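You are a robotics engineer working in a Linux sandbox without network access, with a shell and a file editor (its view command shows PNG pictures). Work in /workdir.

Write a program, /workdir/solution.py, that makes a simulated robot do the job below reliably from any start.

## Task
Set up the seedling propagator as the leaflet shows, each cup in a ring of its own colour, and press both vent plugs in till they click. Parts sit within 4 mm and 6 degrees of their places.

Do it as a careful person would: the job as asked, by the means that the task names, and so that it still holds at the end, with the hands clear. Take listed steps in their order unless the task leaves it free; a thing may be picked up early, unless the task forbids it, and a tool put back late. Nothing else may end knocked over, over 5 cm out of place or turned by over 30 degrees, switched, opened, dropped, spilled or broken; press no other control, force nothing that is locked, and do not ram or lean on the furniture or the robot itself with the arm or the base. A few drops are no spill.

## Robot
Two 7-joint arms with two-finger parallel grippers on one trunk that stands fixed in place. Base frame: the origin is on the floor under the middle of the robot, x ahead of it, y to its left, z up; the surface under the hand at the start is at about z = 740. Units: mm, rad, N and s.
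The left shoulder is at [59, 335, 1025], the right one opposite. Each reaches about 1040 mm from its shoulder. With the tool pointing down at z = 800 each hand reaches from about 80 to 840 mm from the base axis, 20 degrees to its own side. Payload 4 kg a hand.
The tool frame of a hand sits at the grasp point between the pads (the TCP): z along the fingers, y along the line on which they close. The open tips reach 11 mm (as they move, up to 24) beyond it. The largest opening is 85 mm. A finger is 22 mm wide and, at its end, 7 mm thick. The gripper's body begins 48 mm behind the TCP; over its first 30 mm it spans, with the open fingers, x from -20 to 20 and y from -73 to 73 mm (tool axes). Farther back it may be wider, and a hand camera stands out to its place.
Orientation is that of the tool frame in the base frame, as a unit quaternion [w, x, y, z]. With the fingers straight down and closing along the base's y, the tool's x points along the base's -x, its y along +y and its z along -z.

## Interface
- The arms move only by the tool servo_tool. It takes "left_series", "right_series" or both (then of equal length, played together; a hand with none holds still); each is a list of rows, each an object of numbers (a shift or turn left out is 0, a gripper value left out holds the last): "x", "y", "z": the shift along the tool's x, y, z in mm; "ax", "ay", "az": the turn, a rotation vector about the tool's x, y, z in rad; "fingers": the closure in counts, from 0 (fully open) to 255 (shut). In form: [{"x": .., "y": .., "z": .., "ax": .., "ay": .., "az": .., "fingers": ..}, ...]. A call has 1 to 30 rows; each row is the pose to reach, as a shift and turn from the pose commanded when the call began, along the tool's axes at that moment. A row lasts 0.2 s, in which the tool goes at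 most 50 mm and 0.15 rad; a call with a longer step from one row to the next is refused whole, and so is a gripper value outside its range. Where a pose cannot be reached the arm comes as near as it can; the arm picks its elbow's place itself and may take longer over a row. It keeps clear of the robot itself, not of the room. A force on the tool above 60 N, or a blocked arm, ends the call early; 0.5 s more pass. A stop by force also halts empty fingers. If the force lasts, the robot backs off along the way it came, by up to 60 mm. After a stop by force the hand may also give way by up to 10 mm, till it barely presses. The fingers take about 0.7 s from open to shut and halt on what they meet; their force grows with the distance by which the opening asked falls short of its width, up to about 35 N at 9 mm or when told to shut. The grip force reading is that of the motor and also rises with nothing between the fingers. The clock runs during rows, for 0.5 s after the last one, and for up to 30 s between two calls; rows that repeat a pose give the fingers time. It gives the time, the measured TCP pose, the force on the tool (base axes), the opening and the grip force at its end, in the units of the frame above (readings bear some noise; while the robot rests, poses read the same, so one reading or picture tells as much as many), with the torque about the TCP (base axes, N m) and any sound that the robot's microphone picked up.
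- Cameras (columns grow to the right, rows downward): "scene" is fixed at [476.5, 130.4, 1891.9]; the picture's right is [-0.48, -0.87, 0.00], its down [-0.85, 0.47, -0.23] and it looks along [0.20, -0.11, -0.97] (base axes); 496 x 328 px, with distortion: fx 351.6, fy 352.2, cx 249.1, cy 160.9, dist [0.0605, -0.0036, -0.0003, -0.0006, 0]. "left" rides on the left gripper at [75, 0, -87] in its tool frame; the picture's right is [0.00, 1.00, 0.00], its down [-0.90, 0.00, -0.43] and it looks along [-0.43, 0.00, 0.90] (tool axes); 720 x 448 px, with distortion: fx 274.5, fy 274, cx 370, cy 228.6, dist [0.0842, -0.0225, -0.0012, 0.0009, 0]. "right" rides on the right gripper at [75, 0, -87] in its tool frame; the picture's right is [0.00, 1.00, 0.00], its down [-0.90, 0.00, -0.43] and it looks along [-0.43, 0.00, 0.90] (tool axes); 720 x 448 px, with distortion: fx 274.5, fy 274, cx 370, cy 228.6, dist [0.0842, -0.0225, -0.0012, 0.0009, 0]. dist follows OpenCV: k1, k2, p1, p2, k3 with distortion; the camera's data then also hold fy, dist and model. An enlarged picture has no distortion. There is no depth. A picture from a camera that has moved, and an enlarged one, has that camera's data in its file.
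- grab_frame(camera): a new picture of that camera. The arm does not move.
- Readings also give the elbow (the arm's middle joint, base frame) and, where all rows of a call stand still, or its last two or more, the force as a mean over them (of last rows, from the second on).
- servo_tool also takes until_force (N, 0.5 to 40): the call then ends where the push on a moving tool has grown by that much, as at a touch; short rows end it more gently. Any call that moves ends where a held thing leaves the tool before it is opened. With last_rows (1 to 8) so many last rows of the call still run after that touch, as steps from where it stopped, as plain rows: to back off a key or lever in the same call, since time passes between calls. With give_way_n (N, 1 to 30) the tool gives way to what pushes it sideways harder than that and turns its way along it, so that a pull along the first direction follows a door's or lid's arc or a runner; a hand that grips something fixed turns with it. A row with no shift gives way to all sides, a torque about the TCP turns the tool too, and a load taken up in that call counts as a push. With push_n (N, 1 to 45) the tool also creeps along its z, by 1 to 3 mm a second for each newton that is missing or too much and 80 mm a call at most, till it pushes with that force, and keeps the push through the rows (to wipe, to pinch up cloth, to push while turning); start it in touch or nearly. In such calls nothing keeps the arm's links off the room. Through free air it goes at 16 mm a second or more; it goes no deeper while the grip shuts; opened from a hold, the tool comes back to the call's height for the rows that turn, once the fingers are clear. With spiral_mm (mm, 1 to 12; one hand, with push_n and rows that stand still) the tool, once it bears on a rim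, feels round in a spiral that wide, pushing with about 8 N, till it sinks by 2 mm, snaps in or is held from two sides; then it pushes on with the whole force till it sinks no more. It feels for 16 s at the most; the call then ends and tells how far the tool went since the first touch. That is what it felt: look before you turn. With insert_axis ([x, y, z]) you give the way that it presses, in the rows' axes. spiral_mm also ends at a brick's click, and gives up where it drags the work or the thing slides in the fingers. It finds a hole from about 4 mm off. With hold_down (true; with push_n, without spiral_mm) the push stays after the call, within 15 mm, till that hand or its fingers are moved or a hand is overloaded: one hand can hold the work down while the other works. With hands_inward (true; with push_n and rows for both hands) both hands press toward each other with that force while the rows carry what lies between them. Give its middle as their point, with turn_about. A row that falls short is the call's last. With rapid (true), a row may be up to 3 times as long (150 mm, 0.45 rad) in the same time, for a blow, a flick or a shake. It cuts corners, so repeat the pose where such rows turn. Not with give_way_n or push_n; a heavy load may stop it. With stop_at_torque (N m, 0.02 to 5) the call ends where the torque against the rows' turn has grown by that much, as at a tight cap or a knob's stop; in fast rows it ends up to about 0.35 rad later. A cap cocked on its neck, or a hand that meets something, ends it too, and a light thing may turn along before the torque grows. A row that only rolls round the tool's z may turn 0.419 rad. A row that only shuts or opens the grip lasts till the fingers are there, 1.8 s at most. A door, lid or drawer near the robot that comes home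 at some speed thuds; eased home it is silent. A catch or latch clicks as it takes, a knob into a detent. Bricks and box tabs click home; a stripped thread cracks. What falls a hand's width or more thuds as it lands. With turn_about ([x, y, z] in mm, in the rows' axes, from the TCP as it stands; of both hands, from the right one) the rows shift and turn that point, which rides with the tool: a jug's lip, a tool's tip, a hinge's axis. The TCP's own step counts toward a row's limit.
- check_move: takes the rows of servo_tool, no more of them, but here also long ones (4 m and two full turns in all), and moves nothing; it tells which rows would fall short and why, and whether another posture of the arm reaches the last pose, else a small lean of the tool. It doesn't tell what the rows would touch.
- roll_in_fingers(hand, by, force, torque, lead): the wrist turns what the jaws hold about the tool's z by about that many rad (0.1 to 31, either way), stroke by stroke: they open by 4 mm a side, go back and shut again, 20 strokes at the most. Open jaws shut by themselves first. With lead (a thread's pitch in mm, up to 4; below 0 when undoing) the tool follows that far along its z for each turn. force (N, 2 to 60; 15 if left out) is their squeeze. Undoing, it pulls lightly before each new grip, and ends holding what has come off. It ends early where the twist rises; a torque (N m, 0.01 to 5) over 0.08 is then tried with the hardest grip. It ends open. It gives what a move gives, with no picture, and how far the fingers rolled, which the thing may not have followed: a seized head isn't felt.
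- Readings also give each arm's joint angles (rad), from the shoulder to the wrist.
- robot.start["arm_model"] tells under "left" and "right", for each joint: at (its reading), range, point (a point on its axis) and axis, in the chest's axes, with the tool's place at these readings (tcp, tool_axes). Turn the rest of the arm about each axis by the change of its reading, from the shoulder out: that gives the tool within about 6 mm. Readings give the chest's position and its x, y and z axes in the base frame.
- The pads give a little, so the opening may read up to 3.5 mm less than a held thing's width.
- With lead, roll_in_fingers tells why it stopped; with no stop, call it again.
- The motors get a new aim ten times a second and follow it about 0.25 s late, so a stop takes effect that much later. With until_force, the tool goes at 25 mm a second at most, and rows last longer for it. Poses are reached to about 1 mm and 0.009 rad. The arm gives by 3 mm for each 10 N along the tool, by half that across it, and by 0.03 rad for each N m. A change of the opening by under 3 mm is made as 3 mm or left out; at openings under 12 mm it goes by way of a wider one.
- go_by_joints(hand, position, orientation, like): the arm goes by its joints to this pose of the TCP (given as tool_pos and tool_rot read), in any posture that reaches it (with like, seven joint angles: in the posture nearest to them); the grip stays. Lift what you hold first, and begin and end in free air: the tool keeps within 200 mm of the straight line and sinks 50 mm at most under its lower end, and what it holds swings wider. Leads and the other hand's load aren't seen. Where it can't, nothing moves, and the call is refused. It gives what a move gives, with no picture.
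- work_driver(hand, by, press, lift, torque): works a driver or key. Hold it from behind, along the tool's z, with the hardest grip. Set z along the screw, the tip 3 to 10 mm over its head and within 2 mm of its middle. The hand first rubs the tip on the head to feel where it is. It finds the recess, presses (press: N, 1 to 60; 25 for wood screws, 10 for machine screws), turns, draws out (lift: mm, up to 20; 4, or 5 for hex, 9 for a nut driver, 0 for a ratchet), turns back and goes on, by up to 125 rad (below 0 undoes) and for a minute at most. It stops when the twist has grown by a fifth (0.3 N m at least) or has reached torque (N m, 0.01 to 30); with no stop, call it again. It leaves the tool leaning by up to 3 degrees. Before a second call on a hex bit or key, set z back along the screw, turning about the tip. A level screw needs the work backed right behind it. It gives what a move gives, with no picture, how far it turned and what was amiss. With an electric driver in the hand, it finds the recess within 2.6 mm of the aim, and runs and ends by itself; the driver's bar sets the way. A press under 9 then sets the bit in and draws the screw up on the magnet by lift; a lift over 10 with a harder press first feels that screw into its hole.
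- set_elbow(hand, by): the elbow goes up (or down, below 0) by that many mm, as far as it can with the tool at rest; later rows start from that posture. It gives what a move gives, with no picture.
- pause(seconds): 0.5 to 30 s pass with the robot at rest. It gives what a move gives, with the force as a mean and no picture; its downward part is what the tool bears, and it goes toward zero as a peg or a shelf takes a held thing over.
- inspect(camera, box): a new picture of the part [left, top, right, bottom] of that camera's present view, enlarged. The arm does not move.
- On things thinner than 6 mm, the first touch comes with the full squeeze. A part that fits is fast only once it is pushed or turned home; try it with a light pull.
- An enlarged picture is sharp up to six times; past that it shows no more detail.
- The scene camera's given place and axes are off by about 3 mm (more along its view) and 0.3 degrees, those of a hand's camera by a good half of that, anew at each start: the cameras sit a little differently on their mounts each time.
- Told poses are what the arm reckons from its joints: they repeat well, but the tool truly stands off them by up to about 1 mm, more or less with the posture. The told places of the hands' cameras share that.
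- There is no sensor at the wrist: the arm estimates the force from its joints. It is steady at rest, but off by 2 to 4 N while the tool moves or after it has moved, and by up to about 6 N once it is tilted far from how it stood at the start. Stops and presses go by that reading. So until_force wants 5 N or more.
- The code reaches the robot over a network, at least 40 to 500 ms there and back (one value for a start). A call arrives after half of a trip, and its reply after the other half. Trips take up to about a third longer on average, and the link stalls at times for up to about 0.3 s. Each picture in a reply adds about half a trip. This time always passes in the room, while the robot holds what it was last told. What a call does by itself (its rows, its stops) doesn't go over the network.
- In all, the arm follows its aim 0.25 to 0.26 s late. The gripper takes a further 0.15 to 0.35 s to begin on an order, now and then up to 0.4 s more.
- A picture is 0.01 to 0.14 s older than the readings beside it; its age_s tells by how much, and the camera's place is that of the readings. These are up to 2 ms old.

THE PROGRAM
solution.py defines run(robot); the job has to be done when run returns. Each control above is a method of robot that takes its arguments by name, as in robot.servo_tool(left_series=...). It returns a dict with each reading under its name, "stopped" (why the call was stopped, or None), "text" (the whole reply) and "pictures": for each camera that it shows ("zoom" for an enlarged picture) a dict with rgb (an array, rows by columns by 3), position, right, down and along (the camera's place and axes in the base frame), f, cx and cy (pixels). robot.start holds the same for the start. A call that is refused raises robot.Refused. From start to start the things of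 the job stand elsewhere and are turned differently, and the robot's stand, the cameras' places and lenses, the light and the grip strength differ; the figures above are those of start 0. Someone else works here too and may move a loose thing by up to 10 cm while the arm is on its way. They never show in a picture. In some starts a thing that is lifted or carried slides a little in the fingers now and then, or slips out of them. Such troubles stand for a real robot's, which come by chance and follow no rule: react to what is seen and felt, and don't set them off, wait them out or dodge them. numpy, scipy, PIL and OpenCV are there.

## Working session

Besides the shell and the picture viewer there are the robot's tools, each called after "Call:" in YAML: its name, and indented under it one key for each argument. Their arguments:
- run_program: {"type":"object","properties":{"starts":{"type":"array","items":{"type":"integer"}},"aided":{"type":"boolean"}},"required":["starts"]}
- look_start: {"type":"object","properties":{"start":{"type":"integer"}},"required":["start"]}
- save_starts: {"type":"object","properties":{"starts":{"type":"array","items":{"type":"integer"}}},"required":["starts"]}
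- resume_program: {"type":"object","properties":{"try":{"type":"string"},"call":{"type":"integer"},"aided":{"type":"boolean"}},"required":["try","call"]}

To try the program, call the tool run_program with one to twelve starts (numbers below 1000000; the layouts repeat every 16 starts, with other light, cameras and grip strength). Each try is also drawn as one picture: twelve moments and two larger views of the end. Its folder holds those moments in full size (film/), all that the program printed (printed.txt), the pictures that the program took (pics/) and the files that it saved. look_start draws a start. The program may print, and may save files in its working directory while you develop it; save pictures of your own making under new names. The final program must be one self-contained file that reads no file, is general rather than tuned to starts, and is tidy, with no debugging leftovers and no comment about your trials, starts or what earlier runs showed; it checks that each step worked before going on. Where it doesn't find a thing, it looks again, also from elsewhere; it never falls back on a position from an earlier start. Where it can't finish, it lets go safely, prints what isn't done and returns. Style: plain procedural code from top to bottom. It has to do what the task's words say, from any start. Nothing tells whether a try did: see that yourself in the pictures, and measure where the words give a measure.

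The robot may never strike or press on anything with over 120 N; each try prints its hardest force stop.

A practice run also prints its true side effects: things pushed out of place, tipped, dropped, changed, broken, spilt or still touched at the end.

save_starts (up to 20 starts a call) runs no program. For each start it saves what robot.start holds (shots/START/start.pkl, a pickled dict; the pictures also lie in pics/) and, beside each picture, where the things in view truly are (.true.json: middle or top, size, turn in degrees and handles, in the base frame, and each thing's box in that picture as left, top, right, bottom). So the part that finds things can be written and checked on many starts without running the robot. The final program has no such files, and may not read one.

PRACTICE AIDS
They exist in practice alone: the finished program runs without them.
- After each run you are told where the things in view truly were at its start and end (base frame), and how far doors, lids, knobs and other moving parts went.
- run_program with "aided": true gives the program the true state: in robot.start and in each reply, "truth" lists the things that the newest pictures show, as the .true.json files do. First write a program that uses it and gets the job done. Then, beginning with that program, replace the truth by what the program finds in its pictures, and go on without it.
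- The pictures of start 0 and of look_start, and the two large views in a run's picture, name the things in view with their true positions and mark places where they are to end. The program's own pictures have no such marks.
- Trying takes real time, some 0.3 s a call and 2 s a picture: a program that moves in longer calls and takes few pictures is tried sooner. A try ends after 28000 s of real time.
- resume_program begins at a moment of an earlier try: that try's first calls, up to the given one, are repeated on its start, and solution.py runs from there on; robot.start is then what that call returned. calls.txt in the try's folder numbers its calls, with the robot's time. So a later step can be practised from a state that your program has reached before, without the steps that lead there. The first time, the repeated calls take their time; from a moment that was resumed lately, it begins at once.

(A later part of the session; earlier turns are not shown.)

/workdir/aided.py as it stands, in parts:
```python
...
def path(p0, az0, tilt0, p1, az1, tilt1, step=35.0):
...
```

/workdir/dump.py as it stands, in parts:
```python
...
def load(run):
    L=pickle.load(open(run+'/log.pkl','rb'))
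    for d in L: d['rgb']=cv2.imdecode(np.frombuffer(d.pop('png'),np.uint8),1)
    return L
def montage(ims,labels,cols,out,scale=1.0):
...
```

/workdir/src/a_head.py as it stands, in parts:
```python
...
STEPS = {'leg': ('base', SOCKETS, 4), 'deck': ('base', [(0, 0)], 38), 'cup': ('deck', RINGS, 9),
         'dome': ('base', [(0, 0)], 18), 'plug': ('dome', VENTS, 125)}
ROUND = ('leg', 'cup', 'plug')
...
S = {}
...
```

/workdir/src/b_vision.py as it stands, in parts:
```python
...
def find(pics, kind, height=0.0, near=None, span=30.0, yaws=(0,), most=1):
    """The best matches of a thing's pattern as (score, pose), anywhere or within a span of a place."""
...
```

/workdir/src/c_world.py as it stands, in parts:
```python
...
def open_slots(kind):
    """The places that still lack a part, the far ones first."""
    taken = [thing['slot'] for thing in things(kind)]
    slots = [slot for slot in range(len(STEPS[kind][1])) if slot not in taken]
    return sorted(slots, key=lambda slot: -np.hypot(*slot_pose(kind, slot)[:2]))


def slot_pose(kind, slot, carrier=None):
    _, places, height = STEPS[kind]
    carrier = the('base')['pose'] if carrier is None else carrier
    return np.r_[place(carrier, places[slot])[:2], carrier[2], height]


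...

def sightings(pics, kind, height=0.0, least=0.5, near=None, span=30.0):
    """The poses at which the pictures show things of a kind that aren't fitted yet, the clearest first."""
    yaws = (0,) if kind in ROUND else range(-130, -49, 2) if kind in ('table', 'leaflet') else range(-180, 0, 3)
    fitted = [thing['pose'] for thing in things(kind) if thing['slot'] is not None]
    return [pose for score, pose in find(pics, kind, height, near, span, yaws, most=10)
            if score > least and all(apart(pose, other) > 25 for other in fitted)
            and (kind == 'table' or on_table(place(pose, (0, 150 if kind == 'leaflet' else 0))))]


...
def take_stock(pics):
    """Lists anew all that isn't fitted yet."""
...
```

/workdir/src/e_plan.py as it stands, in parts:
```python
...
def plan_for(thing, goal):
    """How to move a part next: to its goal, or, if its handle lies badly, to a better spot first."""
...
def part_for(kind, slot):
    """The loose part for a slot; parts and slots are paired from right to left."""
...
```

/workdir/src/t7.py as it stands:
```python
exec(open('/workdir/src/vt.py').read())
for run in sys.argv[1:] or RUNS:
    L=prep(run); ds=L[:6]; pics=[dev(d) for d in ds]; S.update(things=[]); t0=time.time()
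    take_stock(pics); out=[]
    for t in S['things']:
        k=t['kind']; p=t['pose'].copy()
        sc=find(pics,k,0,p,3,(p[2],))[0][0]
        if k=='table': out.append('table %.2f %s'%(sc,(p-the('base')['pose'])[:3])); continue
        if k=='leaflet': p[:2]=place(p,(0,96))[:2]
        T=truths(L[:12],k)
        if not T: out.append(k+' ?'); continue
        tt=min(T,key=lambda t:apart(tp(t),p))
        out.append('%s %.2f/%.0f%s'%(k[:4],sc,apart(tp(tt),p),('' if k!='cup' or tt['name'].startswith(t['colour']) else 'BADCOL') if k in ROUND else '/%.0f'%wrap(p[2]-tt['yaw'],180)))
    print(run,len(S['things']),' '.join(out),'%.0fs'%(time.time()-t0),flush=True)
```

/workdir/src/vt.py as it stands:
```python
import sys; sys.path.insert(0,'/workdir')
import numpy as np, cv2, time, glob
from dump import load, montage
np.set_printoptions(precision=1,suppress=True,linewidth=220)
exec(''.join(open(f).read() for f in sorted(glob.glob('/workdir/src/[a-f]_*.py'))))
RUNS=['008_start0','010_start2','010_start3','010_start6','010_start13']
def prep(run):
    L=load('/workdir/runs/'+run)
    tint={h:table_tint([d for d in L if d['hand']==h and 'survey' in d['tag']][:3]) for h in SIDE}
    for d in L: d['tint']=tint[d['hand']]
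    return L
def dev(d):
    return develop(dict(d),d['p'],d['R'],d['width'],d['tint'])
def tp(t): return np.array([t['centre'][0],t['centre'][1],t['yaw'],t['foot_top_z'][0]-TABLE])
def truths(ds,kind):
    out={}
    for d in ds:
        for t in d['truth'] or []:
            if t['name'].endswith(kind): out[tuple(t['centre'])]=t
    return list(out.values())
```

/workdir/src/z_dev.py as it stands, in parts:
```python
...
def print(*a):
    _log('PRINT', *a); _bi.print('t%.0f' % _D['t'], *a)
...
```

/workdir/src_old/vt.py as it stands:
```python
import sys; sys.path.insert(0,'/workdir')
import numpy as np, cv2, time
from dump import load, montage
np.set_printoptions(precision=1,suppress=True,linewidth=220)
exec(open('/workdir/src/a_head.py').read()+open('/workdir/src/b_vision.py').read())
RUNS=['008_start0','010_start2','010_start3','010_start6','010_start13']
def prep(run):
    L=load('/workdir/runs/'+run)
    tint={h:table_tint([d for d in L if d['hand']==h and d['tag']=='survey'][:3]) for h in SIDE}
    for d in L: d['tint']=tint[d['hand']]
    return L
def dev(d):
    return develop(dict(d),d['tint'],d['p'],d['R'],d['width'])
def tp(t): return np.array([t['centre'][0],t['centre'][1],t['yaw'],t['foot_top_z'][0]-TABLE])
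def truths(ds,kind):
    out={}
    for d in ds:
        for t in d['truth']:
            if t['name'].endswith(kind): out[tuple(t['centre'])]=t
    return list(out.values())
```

Call:
run_program:
  starts: [17,20,21,23,24,25,26,27,28,30,31]
  aided: true

```text
start 17: the program ran to its end; ended at 38 s after 19 calls; force stops 0; side effects: none; picture: runs/013_start17/film.png
truly, at the start (base frame, mm): deck leg middle [621.0, 227.0, 762.0], turned -176.0 degrees; deck leg middle [640.0, 160.0, 762.0], turned -162.0 degrees; deck leg middle [622.0, 316.0, 762.0], turned -158.0 degrees; deck leg middle [546.0, 21.0, 762.0], turned 100.0 degrees; cup deck middle [879.0, -361.0, 756.0], turned 77.0 degrees; red seedling cup middle [688.0, -318.0, 782.0], turned -50.0 degrees; white seedling cup middle [586.0, -357.0, 782.0], turned -128.0 degrees; yellow seedling cup middle [568.0, -47.0, 782.0], turned 31.0 degrees; yellow seedling cup middle [581.0, -254.0, 782.0], turned 75.0 degrees; white seedling cup middle [559.0, -498.0, 782.0], turned 113.0 degrees; red seedling cup middle [678.0, -237.0, 782.0], turned 16.0 degrees; clear dome middle [798.0, 289.0, 805.0], turned -97.0 degrees; vent plug middle [598.0, 35.0, 749.0], turned 76.0 degrees; vent plug middle [589.0, -136.0, 749.0], turned 68.0 degrees; propagator base middle [773.0, -45.0, 755.0], turned -90.0 degrees
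truly, at the end (base frame, mm): deck leg middle [621.0, 227.0, 762.0], turned -176.0 degrees; deck leg middle [640.0, 160.0, 762.0], turned -162.0 degrees; deck leg middle [622.0, 316.0, 762.0], turned -158.0 degrees; deck leg middle [546.0, 21.0, 762.0], turned 100.0 degrees; cup deck middle [879.0, -361.0, 756.0], turned 77.0 degrees; red seedling cup middle [688.0, -318.0, 782.0], turned -50.0 degrees; white seedling cup middle [586.0, -357.0, 782.0], turned -128.0 degrees; yellow seedling cup middle [568.0, -47.0, 782.0], turned 31.0 degrees; yellow seedling cup middle [581.0, -254.0, 782.0], turned 75.0 degrees; white seedling cup middle [559.0, -498.0, 782.0], turned 113.0 degrees; red seedling cup middle [678.0, -237.0, 782.0], turned 16.0 degrees; clear dome middle [798.0, 289.0, 805.0], turned -97.0 degrees; vent plug middle [598.0, 35.0, 749.0], turned 76.0 degrees; vent plug middle [589.0, -136.0, 749.0], turned 68.0 degrees; propagator base middle [773.0, -45.0, 755.0], turned -90.0 degrees
t37 STOP survey only
t37 calls 19 elbow-wall 1000000000 cpu 18

start 20: the program ran to its end; ended at 46 s after 19 calls; force stops 0; side effects: none; picture: runs/013_start20/film.png
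truly, at the start (base frame, mm): deck leg middle [573.0, -174.0, 762.0], turned 50.0 degrees; deck leg middle [727.0, 70.0, 762.0], turned -167.0 degrees; deck leg middle [664.0, -51.0, 762.0], turned -14.0 degrees; deck leg middle [607.0, 45.0, 762.0], turned -58.0 degrees; cup deck middle [849.0, -394.0, 756.0], turned 89.0 degrees; red seedling cup middle [683.0, -503.0, 782.0], turned -66.0 degrees; white seedling cup middle [706.0, -412.0, 782.0], turned -111.0 degrees; yellow seedling cup middle [647.0, -129.0, 782.0], turned 114.0 degrees; yellow seedling cup middle [671.0, -207.0, 782.0], turned -68.0 degrees; white seedling cup middle [670.0, -321.0, 782.0], turned 88.0 degrees; red seedling cup middle [609.0, -399.0, 782.0], turned 11.0 degrees; clear dome middle [804.0, 270.0, 805.0], turned -68.0 degrees; vent plug middle [611.0, -269.0, 749.0], turned -26.0 degrees; vent plug middle [628.0, 184.0, 749.0], turned -158.0 degrees
truly, at the end (base frame, mm): deck leg middle [573.0, -174.0, 762.0], turned 50.0 degrees; deck leg middle [727.0, 70.0, 762.0], turned -167.0 degrees; deck leg middle [664.0, -51.0, 762.0], turned -14.0 degrees; deck leg middle [607.0, 45.0, 762.0], turned -58.0 degrees; cup deck middle [849.0, -394.0, 756.0], turned 89.0 degrees; red seedling cup middle [683.0, -503.0, 782.0], turned -66.0 degrees; white seedling cup middle [706.0, -412.0, 782.0], turned -111.0 degrees; yellow seedling cup middle [647.0, -129.0, 782.0], turned 114.0 degrees; yellow seedling cup middle [671.0, -207.0, 782.0], turned -68.0 degrees; white seedling cup middle [670.0, -321.0, 782.0], turned 88.0 degrees; red seedling cup middle [609.0, -399.0, 782.0], turned 11.0 degrees; clear dome middle [804.0, 270.0, 805.0], turned -68.0 degrees; vent plug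 middle [611.0, -269.0, 749.0], turned -26.0 degrees; vent plug middle [628.0, 184.0, 749.0], turned -158.0 degrees; propagator base middle [823.0, -95.0, 755.0], turned -90.0 degrees
t45 STOP survey only
t45 calls 19 elbow-wall 1000000000 cpu 18

start 21: the program ran to its end; ended at 39 s after 19 calls; force stops 0; side effects: none; picture: runs/013_start21/film.png
truly, at the start (base frame, mm): deck leg middle [573.0, 32.0, 762.0], turned -1.0 degrees; deck leg middle [604.0, 313.0, 762.0], turned -76.0 degrees; deck leg middle [687.0, 441.0, 762.0], turned 138.0 degrees; deck leg middle [628.0, 239.0, 762.0], turned -123.0 degrees; cup deck middle [812.0, -338.0, 756.0], turned -86.0 degrees; red seedling cup middle [652.0, -226.0, 782.0], turned -88.0 degrees; white seedling cup middle [669.0, -303.0, 782.0], turned -144.0 degrees; yellow seedling cup middle [538.0, -261.0, 782.0], turned -127.0 degrees; yellow seedling cup middle [601.0, -458.0, 782.0], turned 156.0 degrees; white seedling cup middle [529.0, -362.0, 782.0], turned 27.0 degrees; red seedling cup middle [606.0, -83.0, 782.0], turned -125.0 degrees; clear dome middle [939.0, 301.0, 805.0], turned -172.0 degrees; vent plug middle [577.0, -181.0, 749.0], turned 75.0 degrees; vent plug middle [712.0, 142.0, 749.0], turned 143.0 degrees; propagator base middle [773.0, -45.0, 755.0], turned -90.0 degrees
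truly, at the end (base frame, mm): deck leg middle [573.0, 32.0, 762.0], turned -1.0 degrees; deck leg middle [604.0, 313.0, 762.0], turned -76.0 degrees; deck leg middle [687.0, 441.0, 762.0], turned 138.0 degrees; deck leg middle [628.0, 239.0, 762.0], turned -123.0 degrees; cup deck middle [812.0, -338.0, 756.0], turned -86.0 degrees; red seedling cup middle [652.0, -226.0, 782.0], turned -88.0 degrees; white seedling cup middle [669.0, -303.0, 782.0], turned -144.0 degrees; yellow seedling cup middle [538.0, -261.0, 782.0], turned -127.0 degrees; yellow seedling cup middle [601.0, -458.0, 782.0], turned 156.0 degrees; white seedling cup middle [529.0, -362.0, 782.0], turned 27.0 degrees; red seedling cup middle [606.0, -83.0, 782.0], turned -125.0 degrees; clear dome middle [939.0, 301.0, 805.0], turned -172.0 degrees; vent plug middle [577.0, -181.0, 749.0], turned 75.0 degrees; vent plug middle [712.0, 142.0, 749.0], turned 143.0 degrees; propagator base middle [773.0, -45.0, 755.0], turned -90.0 degrees
t38 STOP survey only
t38 calls 19 elbow-wall 1000000000 cpu 18

start 23: the program ran to its end; ended at 38 s after 19 calls; force stops 0; side effects: none; picture: runs/013_start23/film.png
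truly, at the start (base frame, mm): deck leg middle [655.0, 290.0, 762.0], turned 28.0 degrees; deck leg middle [592.0, -39.0, 762.0], turned -129.0 degrees; deck leg middle [677.0, -2.0, 762.0], turned -81.0 degrees; deck leg middle [569.0, 153.0, 762.0], turned -140.0 degrees; cup deck middle [908.0, -483.0, 756.0], turned -163.0 degrees; red seedling cup middle [634.0, -153.0, 782.0], turned 150.0 degrees; white seedling cup middle [669.0, -251.0, 782.0], turned 43.0 degrees; yellow seedling cup middle [597.0, -476.0, 782.0], turned 117.0 degrees; yellow seedling cup middle [767.0, -292.0, 782.0], turned -1.0 degrees; white seedling cup middle [621.0, -353.0, 782.0], turned -61.0 degrees; red seedling cup middle [701.0, -388.0, 782.0], turned -132.0 degrees; clear dome middle [867.0, 274.0, 805.0], turned 15.0 degrees; vent plug middle [706.0, 74.0, 749.0], turned 66.0 degrees; vent plug middle [699.0, 122.0, 749.0], turned -1.0 degrees
truly, at the end (base frame, mm): deck leg middle [655.0, 290.0, 762.0], turned 28.0 degrees; deck leg middle [592.0, -39.0, 762.0], turned -129.0 degrees; deck leg middle [677.0, -2.0, 762.0], turned -81.0 degrees; deck leg middle [569.0, 153.0, 762.0], turned -140.0 degrees; cup deck middle [908.0, -483.0, 756.0], turned -163.0 degrees; red seedling cup middle [634.0, -153.0, 782.0], turned 150.0 degrees; white seedling cup middle [669.0, -251.0, 782.0], turned 43.0 degrees; yellow seedling cup middle [597.0, -476.0, 782.0], turned 117.0 degrees; yellow seedling cup middle [767.0, -292.0, 782.0], turned -1.0 degrees; white seedling cup middle [621.0, -353.0, 782.0], turned -61.0 degrees; red seedling cup middle [701.0, -388.0, 782.0], turned -132.0 degrees; clear dome middle [867.0, 274.0, 805.0], turned 15.0 degrees; vent plug middle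 [706.0, 74.0, 749.0], turned 66.0 degrees; vent plug middle [699.0, 122.0, 749.0], turned -1.0 degrees; propagator base middle [823.0, -95.0, 755.0], turned -90.0 degrees
t38 STOP survey only
t38 calls 19 elbow-wall 1000000000 cpu 18

start 24: the program ran to its end; ended at 36 s after 19 calls; force stops 0; side effects: none; picture: runs/013_start24/film.png
truly, at the start (base frame, mm): deck leg middle [627.0, -29.0, 762.0], turned 77.0 degrees; deck leg middle [609.0, 237.0, 762.0], turned 91.0 degrees; deck leg middle [546.0, 14.0, 762.0], turned 30.0 degrees; deck leg middle [652.0, 104.0, 762.0], turned 94.0 degrees; cup deck middle [824.0, -368.0, 756.0], turned -90.0 degrees; red seedling cup middle [661.0, -454.0, 782.0], turned 2.0 degrees; white seedling cup middle [550.0, -283.0, 782.0], turned -62.0 degrees; yellow seedling cup middle [669.0, -574.0, 782.0], turned 23.0 degrees; yellow seedling cup middle [618.0, -374.0, 782.0], turned -16.0 degrees; white seedling cup middle [589.0, -166.0, 782.0], turned 86.0 degrees; red seedling cup middle [683.0, -279.0, 782.0], turned 18.0 degrees; clear dome middle [888.0, 288.0, 805.0], turned -155.0 degrees; vent plug middle [586.0, 133.0, 749.0], turned -104.0 degrees; vent plug middle [549.0, -59.0, 749.0], turned -23.0 degrees; propagator base middle [773.0, -95.0, 755.0], turned -90.0 degrees
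truly, at the end (base frame, mm): deck leg middle [627.0, -29.0, 762.0], turned 77.0 degrees; deck leg middle [609.0, 237.0, 762.0], turned 91.0 degrees; deck leg middle [546.0, 14.0, 762.0], turned 30.0 degrees; deck leg middle [652.0, 104.0, 762.0], turned 94.0 degrees; cup deck middle [824.0, -368.0, 756.0], turned -90.0 degrees; red seedling cup middle [661.0, -454.0, 782.0], turned 2.0 degrees; white seedling cup middle [550.0, -283.0, 782.0], turned -62.0 degrees; yellow seedling cup middle [669.0, -574.0, 782.0], turned 23.0 degrees; yellow seedling cup middle [618.0, -374.0, 782.0], turned -16.0 degrees; white seedling cup middle [589.0, -166.0, 782.0], turned 86.0 degrees; red seedling cup middle [683.0, -279.0, 782.0], turned 18.0 degrees; clear dome middle [888.0, 288.0, 805.0], turned -155.0 degrees; vent plug middle [586.0, 133.0, 749.0], turned -104.0 degrees; vent plug middle [549.0, -59.0, 749.0], turned -23.0 degrees; propagator base middle [773.0, -95.0, 755.0], turned -90.0 degrees
t36 STOP survey only
t36 calls 19 elbow-wall 1000000000 cpu 18

start 25: the program ran to its end; ended at 41 s after 19 calls; force stops 0; side effects: none; picture: runs/013_start25/film.png
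truly, at the start (base frame, mm): deck leg middle [671.0, 174.0, 762.0], turned 106.0 degrees; deck leg middle [679.0, 300.0, 762.0], turned 83.0 degrees; deck leg middle [632.0, 215.0, 762.0], turned -4.0 degrees; deck leg middle [582.0, 97.0, 762.0], turned -132.0 degrees; cup deck middle [872.0, -285.0, 756.0], turned -102.0 degrees; red seedling cup middle [716.0, -384.0, 782.0], turned -55.0 degrees; white seedling cup middle [651.0, 87.0, 782.0], turned -62.0 degrees; yellow seedling cup middle [608.0, -384.0, 782.0], turned 7.0 degrees; yellow seedling cup middle [715.0, -263.0, 782.0], turned -38.0 degrees; white seedling cup middle [615.0, -245.0, 782.0], turned -89.0 degrees; red seedling cup middle [641.0, -50.0, 782.0], turned -178.0 degrees; clear dome middle [835.0, 325.0, 805.0], turned 75.0 degrees; vent plug middle [604.0, 12.0, 749.0], turned -16.0 degrees; vent plug middle [674.0, -166.0, 749.0], turned 166.0 degrees
truly, at the end (base frame, mm): deck leg middle [671.0, 174.0, 762.0], turned 106.0 degrees; deck leg middle [679.0, 300.0, 762.0], turned 83.0 degrees; deck leg middle [632.0, 215.0, 762.0], turned -4.0 degrees; deck leg middle [582.0, 97.0, 762.0], turned -132.0 degrees; cup deck middle [872.0, -285.0, 756.0], turned -102.0 degrees; red seedling cup middle [716.0, -384.0, 782.0], turned -55.0 degrees; white seedling cup middle [651.0, 87.0, 782.0], turned -62.0 degrees; yellow seedling cup middle [608.0, -384.0, 782.0], turned 7.0 degrees; yellow seedling cup middle [715.0, -263.0, 782.0], turned -38.0 degrees; white seedling cup middle [615.0, -245.0, 782.0], turned -89.0 degrees; red seedling cup middle [641.0, -50.0, 782.0], turned -178.0 degrees; clear dome middle [835.0, 325.0, 805.0], turned 75.0 degrees; vent plug middle [604.0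, 12.0, 749.0], turned -16.0 degrees; vent plug middle [674.0, -166.0, 749.0], turned 166.0 degrees; propagator base middle [823.0, 5.0, 755.0], turned -90.0 degrees
t40 STOP survey only
t40 calls 19 elbow-wall 1000000000 cpu 18

start 26: the program ran to its end; ended at 38 s after 19 calls; force stops 0; side effects: none; picture: runs/013_start26/film.png
truly, at the start (base frame, mm): deck leg middle [647.0, 240.0, 762.0], turned 32.0 degrees; deck leg middle [548.0, 417.0, 762.0], turned 134.0 degrees; deck leg middle [641.0, 310.0, 762.0], turned -104.0 degrees; deck leg middle [588.0, 237.0, 762.0], turned -147.0 degrees; cup deck middle [732.0, -217.0, 756.0], turned -79.0 degrees; red seedling cup middle [581.0, -272.0, 782.0], turned -147.0 degrees; white seedling cup middle [543.0, 46.0, 782.0], turned 60.0 degrees; yellow seedling cup middle [820.0, -403.0, 782.0], turned -2.0 degrees; yellow seedling cup middle [627.0, -35.0, 782.0], turned -169.0 degrees; white seedling cup middle [613.0, 30.0, 782.0], turned 176.0 degrees; red seedling cup middle [568.0, -182.0, 782.0], turned -174.0 degrees; clear dome middle [841.0, 433.0, 805.0], turned -151.0 degrees; vent plug middle [626.0, 143.0, 749.0], turned 143.0 degrees; vent plug middle [543.0, -64.0, 749.0], turned 59.0 degrees; propagator base middle [773.0, 55.0, 755.0], turned -90.0 degrees
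truly, at the end (base frame, mm): deck leg middle [647.0, 240.0, 762.0], turned 32.0 degrees; deck leg middle [548.0, 417.0, 762.0], turned 134.0 degrees; deck leg middle [641.0, 310.0, 762.0], turned -104.0 degrees; deck leg middle [588.0, 237.0, 762.0], turned -147.0 degrees; cup deck middle [732.0, -217.0, 756.0], turned -79.0 degrees; red seedling cup middle [581.0, -272.0, 782.0], turned -147.0 degrees; white seedling cup middle [543.0, 46.0, 782.0], turned 60.0 degrees; yellow seedling cup middle [820.0, -403.0, 782.0], turned -2.0 degrees; yellow seedling cup middle [627.0, -35.0, 782.0], turned -169.0 degrees; white seedling cup middle [613.0, 30.0, 782.0], turned 176.0 degrees; red seedling cup middle [568.0, -182.0, 782.0], turned -174.0 degrees; clear dome middle [841.0, 433.0, 805.0], turned -151.0 degrees; vent plug middle [626.0, 143.0, 749.0], turned 143.0 degrees; vent plug middle [543.0, -64.0, 749.0], turned 59.0 degrees; propagator base middle [773.0, 55.0, 755.0], turned -90.0 degrees
t37 STOP survey only
t37 calls 19 elbow-wall 1000000000 cpu 18

start 27: the program ran to its end; ended at 36 s after 19 calls; force stops 0; side effects: none; picture: runs/013_start27/film.png
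truly, at the start (base frame, mm): deck leg middle [634.0, 6.0, 762.0], turned 113.0 degrees; deck leg middle [722.0, 71.0, 762.0], turned -101.0 degrees; deck leg middle [681.0, 154.0, 762.0], turned -80.0 degrees; deck leg middle [620.0, 122.0, 762.0], turned -113.0 degrees; cup deck middle [876.0, -469.0, 756.0], turned 92.0 degrees; red seedling cup middle [711.0, -325.0, 782.0], turned -175.0 degrees; white seedling cup middle [611.0, -97.0, 782.0], turned 168.0 degrees; yellow seedling cup middle [678.0, -532.0, 782.0], turned 23.0 degrees; yellow seedling cup middle [616.0, -276.0, 782.0], turned -124.0 degrees; white seedling cup middle [551.0, -450.0, 782.0], turned 21.0 degrees; red seedling cup middle [682.0, -428.0, 782.0], turned 95.0 degrees; clear dome middle [841.0, 276.0, 805.0], turned -114.0 degrees; vent plug middle [642.0, 252.0, 749.0], turned 114.0 degrees; vent plug middle [580.0, 196.0, 749.0], turned -67.0 degrees
truly, at the end (base frame, mm): deck leg middle [634.0, 6.0, 762.0], turned 113.0 degrees; deck leg middle [722.0, 71.0, 762.0], turned -101.0 degrees; deck leg middle [681.0, 154.0, 762.0], turned -80.0 degrees; deck leg middle [620.0, 122.0, 762.0], turned -113.0 degrees; cup deck middle [876.0, -469.0, 756.0], turned 92.0 degrees; red seedling cup middle [711.0, -325.0, 782.0], turned -175.0 degrees; white seedling cup middle [611.0, -97.0, 782.0], turned 168.0 degrees; yellow seedling cup middle [678.0, -532.0, 782.0], turned 23.0 degrees; yellow seedling cup middle [616.0, -276.0, 782.0], turned -124.0 degrees; white seedling cup middle [551.0, -450.0, 782.0], turned 21.0 degrees; red seedling cup middle [682.0, -428.0, 782.0], turned 95.0 degrees; clear dome middle [841.0, 276.0, 805.0], turned -114.0 degrees; vent plug middle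 [642.0, 252.0, 749.0], turned 114.0 degrees; vent plug middle [580.0, 196.0, 749.0], turned -67.0 degrees; propagator base middle [773.0, -95.0, 755.0], turned -90.0 degrees
t35 STOP survey only
t35 calls 19 elbow-wall 1000000000 cpu 18

start 28: the program ran to its end; ended at 44 s after 19 calls; force stops 0; side effects: none; picture: runs/013_start28/film.png
truly, at the start (base frame, mm): deck leg middle [531.0, -295.0, 762.0], turned 166.0 degrees; deck leg middle [547.0, 242.0, 762.0], turned 11.0 degrees; deck leg middle [599.0, 127.0, 762.0], turned 166.0 degrees; deck leg middle [624.0, 308.0, 762.0], turned 117.0 degrees; cup deck middle [813.0, -420.0, 756.0], turned -90.0 degrees; red seedling cup middle [615.0, -364.0, 782.0], turned -13.0 degrees; white seedling cup middle [544.0, -585.0, 782.0], turned -84.0 degrees; yellow seedling cup middle [677.0, -562.0, 782.0], turned -57.0 degrees; yellow seedling cup middle [627.0, -469.0, 782.0], turned 6.0 degrees; white seedling cup middle [627.0, -279.0, 782.0], turned -143.0 degrees; red seedling cup middle [533.0, -367.0, 782.0], turned 147.0 degrees; clear dome middle [805.0, 226.0, 805.0], turned -95.0 degrees; vent plug middle [563.0, -208.0, 749.0], turned 114.0 degrees; vent plug middle [610.0, 31.0, 749.0], turned 82.0 degrees; propagator base middle [773.0, -145.0, 755.0], turned -90.0 degrees
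truly, at the end (base frame, mm): deck leg middle [531.0, -295.0, 762.0], turned 166.0 degrees; deck leg middle [547.0, 242.0, 762.0], turned 11.0 degrees; deck leg middle [599.0, 127.0, 762.0], turned 166.0 degrees; deck leg middle [624.0, 308.0, 762.0], turned 117.0 degrees; cup deck middle [813.0, -420.0, 756.0], turned -90.0 degrees; red seedling cup middle [615.0, -364.0, 782.0], turned -13.0 degrees; white seedling cup middle [544.0, -585.0, 782.0], turned -84.0 degrees; yellow seedling cup middle [677.0, -562.0, 782.0], turned -57.0 degrees; yellow seedling cup middle [627.0, -469.0, 782.0], turned 6.0 degrees; white seedling cup middle [627.0, -279.0, 782.0], turned -143.0 degrees; red seedling cup middle [533.0, -367.0, 782.0], turned 147.0 degrees; clear dome middle [805.0, 226.0, 805.0], turned -95.0 degrees; vent plug middle [563.0, -208.0, 749.0], turned 114.0 degrees; vent plug middle [610.0, 31.0, 749.0], turned 82.0 degrees; propagator base middle [773.0, -145.0, 755.0], turned -90.0 degrees
t43 STOP survey only
t43 calls 19 elbow-wall 1000000000 cpu 18

start 30: the program ran to its end; ended at 38 s after 19 calls; force stops 0; side effects: none; picture: runs/013_start30/film.png
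truly, at the start (base frame, mm): deck leg middle [549.0, 257.0, 762.0], turned -37.0 degrees; deck leg middle [638.0, 16.0, 762.0], turned -167.0 degrees; deck leg middle [635.0, -148.0, 762.0], turned 80.0 degrees; deck leg middle [591.0, 186.0, 762.0], turned 180.0 degrees; cup deck middle [854.0, -460.0, 756.0], turned -125.0 degrees; red seedling cup middle [640.0, -503.0, 782.0], turned 137.0 degrees; white seedling cup middle [651.0, -317.0, 782.0], turned -178.0 degrees; yellow seedling cup middle [626.0, -231.0, 782.0], turned 114.0 degrees; yellow seedling cup middle [574.0, -313.0, 782.0], turned 11.0 degrees; white seedling cup middle [535.0, -498.0, 782.0], turned 178.0 degrees; red seedling cup middle [555.0, -181.0, 782.0], turned 90.0 degrees; clear dome middle [786.0, 221.0, 805.0], turned 166.0 degrees; vent plug middle [534.0, 95.0, 749.0], turned 172.0 degrees; vent plug middle [646.0, -402.0, 749.0], turned -35.0 degrees; propagator base middle [773.0, -95.0, 755.0], turned -90.0 degrees
truly, at the end (base frame, mm): deck leg middle [549.0, 257.0, 762.0], turned -37.0 degrees; deck leg middle [638.0, 16.0, 762.0], turned -167.0 degrees; deck leg middle [635.0, -148.0, 762.0], turned 80.0 degrees; deck leg middle [591.0, 186.0, 762.0], turned 180.0 degrees; cup deck middle [854.0, -460.0, 756.0], turned -125.0 degrees; red seedling cup middle [640.0, -503.0, 782.0], turned 137.0 degrees; white seedling cup middle [651.0, -317.0, 782.0], turned -178.0 degrees; yellow seedling cup middle [626.0, -231.0, 782.0], turned 114.0 degrees; yellow seedling cup middle [574.0, -313.0, 782.0], turned 11.0 degrees; white seedling cup middle [535.0, -498.0, 782.0], turned 178.0 degrees; red seedling cup middle [555.0, -181.0, 782.0], turned 90.0 degrees; clear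 dome middle [786.0, 221.0, 805.0], turned 166.0 degrees; vent plug middle [534.0, 95.0, 749.0], turned 172.0 degrees; vent plug middle [646.0, -402.0, 749.0], turned -35.0 degrees; propagator base middle [773.0, -95.0, 755.0], turned -90.0 degrees
t38 STOP survey only
t38 calls 19 elbow-wall 1000000000 cpu 18

start 31: the program ran to its end; ended at 35 s after 19 calls; force stops 0; side effects: none; picture: runs/013_start31/film.png
truly, at the start (base frame, mm): deck leg middle [661.0, 330.0, 762.0], turned 168.0 degrees; deck leg middle [624.0, 85.0, 762.0], turned 66.0 degrees; deck leg middle [646.0, 137.0, 762.0], turned 72.0 degrees; deck leg middle [541.0, 123.0, 762.0], turned 127.0 degrees; cup deck middle [829.0, -325.0, 756.0], turned -88.0 degrees; red seedling cup middle [534.0, -345.0, 782.0], turned -56.0 degrees; white seedling cup middle [626.0, -491.0, 782.0], turned -141.0 degrees; yellow seedling cup middle [671.0, -410.0, 782.0], turned 50.0 degrees; yellow seedling cup middle [610.0, -39.0, 782.0], turned 56.0 degrees; white seedling cup middle [655.0, -245.0, 782.0], turned -103.0 degrees; red seedling cup middle [599.0, -150.0, 782.0], turned -117.0 degrees; clear dome middle [817.0, 305.0, 805.0], turned -90.0 degrees; vent plug middle [539.0, 255.0, 749.0], turned 79.0 degrees; vent plug middle [597.0, -216.0, 749.0], turned -2.0 degrees; propagator base middle [773.0, -45.0, 755.0], turned -90.0 degrees
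truly, at the end (base frame, mm): deck leg middle [661.0, 330.0, 762.0], turned 168.0 degrees; deck leg middle [624.0, 85.0, 762.0], turned 66.0 degrees; deck leg middle [646.0, 137.0, 762.0], turned 72.0 degrees; deck leg middle [541.0, 123.0, 762.0], turned 127.0 degrees; cup deck middle [829.0, -325.0, 756.0], turned -88.0 degrees; red seedling cup middle [534.0, -345.0, 782.0], turned -56.0 degrees; white seedling cup middle [626.0, -491.0, 782.0], turned -141.0 degrees; yellow seedling cup middle [671.0, -410.0, 782.0], turned 50.0 degrees; yellow seedling cup middle [610.0, -39.0, 782.0], turned 56.0 degrees; white seedling cup middle [655.0, -245.0, 782.0], turned -103.0 degrees; red seedling cup middle [599.0, -150.0, 782.0], turned -117.0 degrees; clear dome middle [817.0, 305.0, 805.0], turned -90.0 degrees; vent plug middle [539.0, 255.0, 749.0], turned 79.0 degrees; vent plug middle [597.0, -216.0, 749.0], turned -2.0 degrees; propagator base middle [773.0, -45.0, 755.0], turned -90.0 degrees
t35 STOP survey only
t35 calls 19 elbow-wall 1000000000 cpu 18
```

```bash
cd /workdir; grep -hE "short|reach|REFUSED|PRINT Look" runs/013_*/log.txt | cut -c1-200 | head; (python3 src/t7.py 013_start{17,20,21,23,24,25} > /tmp/a.txt &  python3 src/t7.py 013_start{26,27,28,30,31} > /tmp/b.txt; wait); cat /tmp/a.txt /tmp/b.txt | sed 's/013_start//; s/ leg / /g; s/ cup / /g'; head -9 runs/013_start20/log.txt | cut -c1-200; sed -n 7,14p runs/013_start28/log.txt | cut -c1-200
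```

```text
17 17 table 0.71 [72.5  5.   0. ] leaf 0.76/6/-3 base 0.92/3/0 0.85/2 0.83/0 0.82/1 0.77/1 deck 0.84/2/1 0.90/1 0.89/2 0.86/1 0.84/1 0.81/1 0.80/3 dome 0.81/2/1 plug 0.84/2 plug 0.75/0 16s
20 17 table 0.67 [65.   7.5  0. ] leaflet ? base 0.92/3/0 0.88/2 0.77/4 0.75/5 0.73/4 deck 0.86/2/1 0.90/2 0.89/3 0.85/4 0.80/2 0.76/4 0.76/2 dome 0.85/3/-1 plug 0.97/2 plug 0.84/4 15s
21 17 table 0.74 [67.5  7.5  0. ] leaflet ? base 0.93/0/0 0.86/1 0.84/2 0.83/1 0.83/2 deck 0.81/1/-1 0.89/2 0.86/3 0.81/1 0.80/4 0.78/2 0.74/4 dome 0.95/1/1 plug 0.96/1 plug 0.91/4 14s
23 17 table 0.74 [70.   7.5  0. ] leaflet ? base 0.97/0/0 0.92/1 0.88/4 0.83/1 0.83/2 deck 0.90/2/1 0.89/2 0.87/2 0.84/5 0.83/2 0.82/4 0.80/1 dome 0.95/1/0 plug 0.93/1 plug 0.88/2 14s
24 17 table 0.73 [65. 10.  0.] leaf 0.90/10/-1 base 0.93/3/0 0.89/5 0.89/2 0.87/1 0.87/3 deck 0.87/1/0 0.89/1 0.88/4 0.85/4 0.85/0 0.82/2 0.81/2 dome 0.87/3/-1 plug 0.97/2 plug 0.96/2 15s
25 17 table 0.71 [77.5 10.   0. ] leaflet ? base 0.93/3/0 0.88/3 0.88/3 0.87/3 0.82/1 deck 0.81/4/0 0.90/3 0.88/2 0.86/5 0.86/4 0.83/2 0.79/3 dome 0.99/2/0 plug 0.95/1 plug 0.92/1 15s
26 17 table 0.76 [72.5  7.5  0. ] leaflet ? base 0.80/3/0 0.91/4 0.84/1 0.83/3 0.82/2 deck 0.61/2/1 0.88/3 0.87/3 0.85/2 0.82/2 0.79/3 0.78/4 dome 0.81/4/1 plug 0.63/1 plug 0.62/2 16s
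27 17 table 0.71 [67.5 10.   0. ] leaflet ? base 0.92/2/0 0.82/0 0.81/2 0.80/2 0.65/2 deck 0.86/2/1 0.92/3 0.86/2 0.85/3 0.85/2 0.79/3 0.73/2 dome 0.98/2/0 plug 0.95/1 plug 0.94/3 14s
28 17 table 0.71 [67.5 -2.5  0. ] leaf 0.89/5/-2 base 0.96/3/0 0.90/3 0.85/1 0.85/1 0.83/2 deck 0.88/2/0 0.90/3 0.85/3 0.84/3 0.84/1 0.79/3 0.79/5 dome 0.88/2/-1 plug 0.99/1 plug 0.87/2 15s
30 17 table 0.75 [70.  0.  0.] leaflet ? base 0.90/0/0 0.85/1 0.85/2 0.85/2 0.82/0 deck 0.82/3/2 0.93/5 0.83/2 0.81/9 0.81/5 0.74/2 0.74/2 dome 0.75/2/-1 plug 0.86/2 plug 0.84/2 14s
31 17 table 0.72 [67.5  5.   0. ] leaflet ? base 0.95/0/0 0.89/3 0.87/3 0.84/2 0.82/3 deck 0.81/1/1 0.95/2 0.88/2 0.85/1 0.85/1 0.82/2 0.82/3 dome 0.91/3/0 plug 0.89/2 plug 0.75/1 15s
  #1 1 unfold l [373.7, 44.9, 1052.2] F[-1.1, -3.0, -2.8] w85.0 el[152, 257, 1429] q[0.009, 1.358, 2.115]  
  #2 7 unfold/move l [480.7, 299.1, 1020.1] F[-0.5, -2.1, -3.3] w85.0 el[181, 276, 1424] q[-0.166, 1.267, 0.812]  
  #3 10 unfold/move l [480.8, 369.0, 999.9] F[0.6, -2.3, -0.9] w85.0 el[85, 323, 1444] q[-0.197, 0.595, 0.312]  
  #4 12 unfold r [462.0, -424.0, 1055.1] F[0.6, -2.2, -1.0] w85.0 el[187, -280, 1422] q[-0.253, 1.389, -2.361]  
  #5 17 unfold/move r [479.8, -300.2, 1020.3] F[0.2, 0.0, -1.0] w85.0 el[179, -300, 1426] q[-0.08, 1.255, -0.218]  
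  #6 20 unfold/move r [479.9, -370.3, 1000.0] F[0.0, 0.2, -0.5] w85.0 el[83, -333, 1444] q[-0.148, 0.59, 0.267]  
  #7 22 survey/travel/move l [520.0, 309.6, 1019.7] F[-1.0, -2.1, -2.0] w85.0 el[102, 306, 1443] q[-0.096, 0.613, 0.049]  
  #8 pic 0 survey
  #9 26 survey/travel/move l [739.7, 309.9, 1049.3] F[-1.6, -2.2, -2.1] w85.0 el[245, 266, 1396] q[-0.489, 0.483, 0.353]  
  #7 22 survey/travel/move l [520.6, 309.8, 1019.8] F[2.3, -1.8, -1.7] w85.2 el[103, 331, 1443] q[0.023, 0.613, -0.072]  
  #8 pic 0 survey
  #9 25 survey/travel/move l [739.9, 310.6, 1050.0] F[2.1, -1.8, -0.8] w85.2 el[244, 319, 1402] q[0.009, 0.438, -0.044]  
  #10 pic 1 survey
  #11 29 survey/travel/move l [559.5, 19.3, 1020.7] F[1.8, -0.9, -0.7] w85.2 el[169, 191, 1407] q[0.276, 0.784, -0.84]  
  #12 pic 2 survey
  #13 34 make_room/park/travel/move l [480.2, 370.9, 1000.8] F[3.0, 0.4, -1.5] w85.2 el[85, 328, 1444] q[-0.162, 0.599, 0.281]  
  #14 36 survey/travel/move r [520.2, -390.1, 1019.8] F[1.6, 0.4, -0.6] w85.2 el[107, -339, 1443] q[-0.178, 0.628, 0.319]  
```

```bash
cd /workdir; cat > src/t8.py <<'E'
exec(open('/workdir/src/vt.py').read())
ims=[];lab=[]
L=prep(sys.argv[1])
for i in map(int,sys.argv[2].split(',')):
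    p=dev(L[i]); ims.append(p['rgb']); lab.append(str(i))
    ks=sys.argv[3].split(',')
    ims.append((np.dstack([p[k]*p['free'] for k in ks])*255).astype(np.uint8)); lab.append(' '.join(ks))
montage(ims,lab,2,'pics/m0.png',0.8)
E
python3 src/t8.py 013_start26 2,3 orange,dark,lit
```

```text
(no output)
```

View /workdir/pics/m0.png

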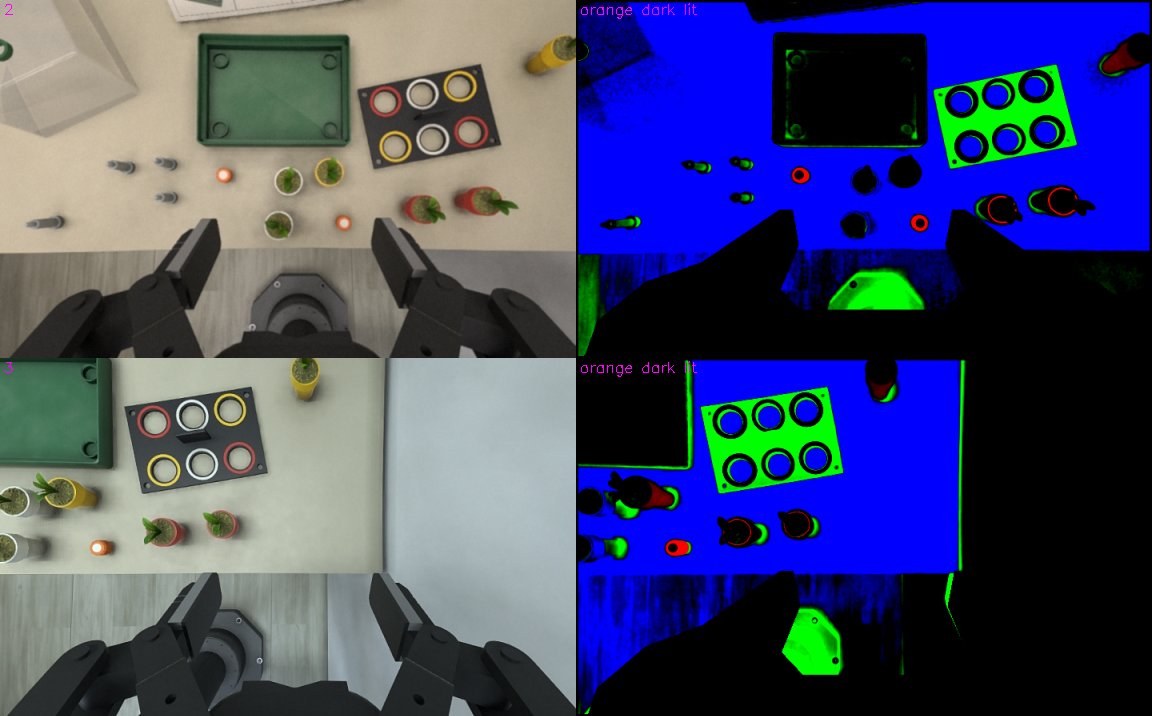

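```bash
cd /workdir; sed -i 's/def sightings(pics, kind, height=0.0, least=0.5/def sightings(pics, kind, height=0.0, least=0.4/' src/c_world.py; cat > src/t9.py <<'E'
exec(open('/workdir/src/vt.py').read())
import pickle,re,os
if not os.path.exists('/workdir/worlds.pkl'):
    W={}
    for run in RUNS+[os.path.basename(r) for r in glob.glob('runs/013_*')]:
        k=int(run.split('start')[1])%16
        if run.startswith('013'):
            line=[l for l in open('runs/'+run+'/log.txt') if l.startswith('STOCK')][0][6:]; th=[]
            for part in line.split(';'):
                nm=part.split('[')[0].split(); th.append(dict(kind=nm[-1],colour=nm[0] if len(nm)>1 else None,slot=None,pose=np.array(part.split('[')[1].split(']')[0].split(),float)))
            W[k]=th
        else:
            S.update(things=[]); take_stock([dev(d) for d in prep(run)[:6]]); W[k]=S['things']
    pickle.dump(W,open('/workdir/worlds.pkl','wb'))
    pics=[dev(d) for d in prep('013_start26')]
    for h in (pics[:3],pics[3:]): print([(round(s,2),p[:2]) for s,p in find(h,'plug',most=2)])
W=pickle.load(open('/workdir/worlds.pkl','rb'))
for k in (map(int,sys.argv[1:]) if len(sys.argv)>1 else sorted(W)):
    S.update(things=W[k],rings=['red','white','yellow','yellow','white','red']); out=[]; t0=time.time()
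    for _ in range(20):
        kind=next((kind for kind in STEPS if open_slots(kind)),None)
        if kind is None: break
        slot=open_slots(kind)[0]; th=part_for(kind,slot); goal=slot_pose(kind,slot)
        try: p=plan_for(th,goal)
        except Mishap as e: out.append(kind+' FAIL'); th.update(slot=slot,pose=goal); continue
        txt='%s%d:%.0f'%(p['hand'][0],p['take'][4],p['effort'])
        if kind not in ROUND: txt=kind+' '+txt
        if p['goal'] is goal: th.update(slot=slot)
        else: txt+='%s->%s'%(th['pose'][:3].astype(int).tolist(),p['goal'][:3].astype(int).tolist())
        th['pose']=p['goal']; out.append(txt)
    print(k,' '.join(out),'%.0fs'%(time.time()-t0),flush=True)
E
timeout 560 python3 src/t9.py
```

```text
[(0.88, array([542.5, -60. ])), (0.84, array([622.5, 145. ]))]
[(0.97, array([627.5, 142.5])), (0.83, array([547.5, -65. ]))]
0 l45:8 r45:8 r35:8 l30:9 deck r35:1 r35:6 l35:12 l40:10 r35:5 l40:9 l35:5 dome l40:2 r35:2 l35:2 2s
1 l45:8 r40:8 r35:8 l35:8 deck r35:2 l40:5 r35:14 l40:10 r35:5 r40:9 l35:6 dome l40:2 r35:2 l35:2 2s
2 r45:8 l45:8 l35:8 r30:9 deck r40:3 r40:5 l40:5 r50:24 l35:5 r35:5 l65:17 dome l35:1 l35:2 r35:2 2s
3 l35:9 l45:7 l35:8 r25:10 deck r40:4 r40:5 r40:6 l50:24 l35:7 r35:5 l65:17 dome l35:2 l35:2 r35:2 2s
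4 r35:8 r45:8 r30:11 r35:11 deck r35:1 r40:7 r35:16 r50:19 r35:5 r50:9 l35:5 dome l55:6 r35:2 l40:2 2s
5 l50:8 l35:8 r35:8 l35:8 deck r35:1 r35:6 r35:15 l40:11 r35:6 l55:8 l35:6 dome l60:17[940, 300, -171]->[930, 322, -135] dome l55:9[930, 322, -135]->[900, 322, -90] dome l40:2 r35:2 l40:2 4s
6 r30:10 r40:7 r35:8 l35:9 deck r40:2 r35:6 r35:13 r55:18 r35:5 l50:7 r40:7 dome l40:7[910, 230, -177]->[812, 217, -60] dome r55:4 r40:2 l35:2 3s
7 r35:8 r45:8 r30:9 l35:8 deck r45:9[910, -482, -162]->[862, -477, -60] deck r40:3 r40:6 r40:14 l50:15 r35:5 l45:7 l55:8 dome l40:9[867, 275, -165]->[802, 242, -60] dome r55:5 r40:7 l40:2 4s
8 r35:8 r40:7 r35:8 r35:8 deck r35:1 r35:6 l40:13 l40:12 r35:6 l45:7 r40:8 dome l50:12[890, 290, -156]->[870, 247, -60] dome l45:4 r35:2 l35:2 3s
9 r55:8 l50:8 l30:9 l35:8 deck r40:2 r45:6 r40:8 l65:21 l40:6 r35:5 l65:16 dome l40:2 l35:2 r35:2 1s
10 l35:8 l40:7 l35:8 l35:10 deck r35:2 r40:5 l35:17 r40:11 l35:5 r40:7 r35:5 dome l35:6[837, 432, -150]->[692, 422, -90] dome l35:2 l35:2 r35:2 3s
11 l55:8 r40:7 r35:10 r35:8 deck r35:2 r35:6 r35:13 r40:19 r35:5 l45:7 l35:5 dome l45:4 r35:2 l35:2 2s
12 r35:9 r40:7 r30:9 l35:9 deck r35:1 r35:6 r35:13 r35:19 r30:6 l50:7 r40:7 dome l50:4 r35:2 l35:2 2s
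13 l35:8 l45:8 l35:8 l35:8 deck r40:3 l40:6 r40:14 r45:14 l35:5 r40:7 r40:5 dome FAIL l35:2 r35:2 2s
14 l55:8 r40:7 r30:9 r35:8 deck r35:2 r35:6 r35:13 l40:12 r35:5 r50:10 l35:5 dome r65:9 r35:2 l35:2 2s
15 l50:8 r40:7 r30:9 l35:8 deck r35:1 r40:7 r35:14 l40:11 r30:6 l40:7 l35:5 dome l40:2 r35:2 l35:2 2s
```

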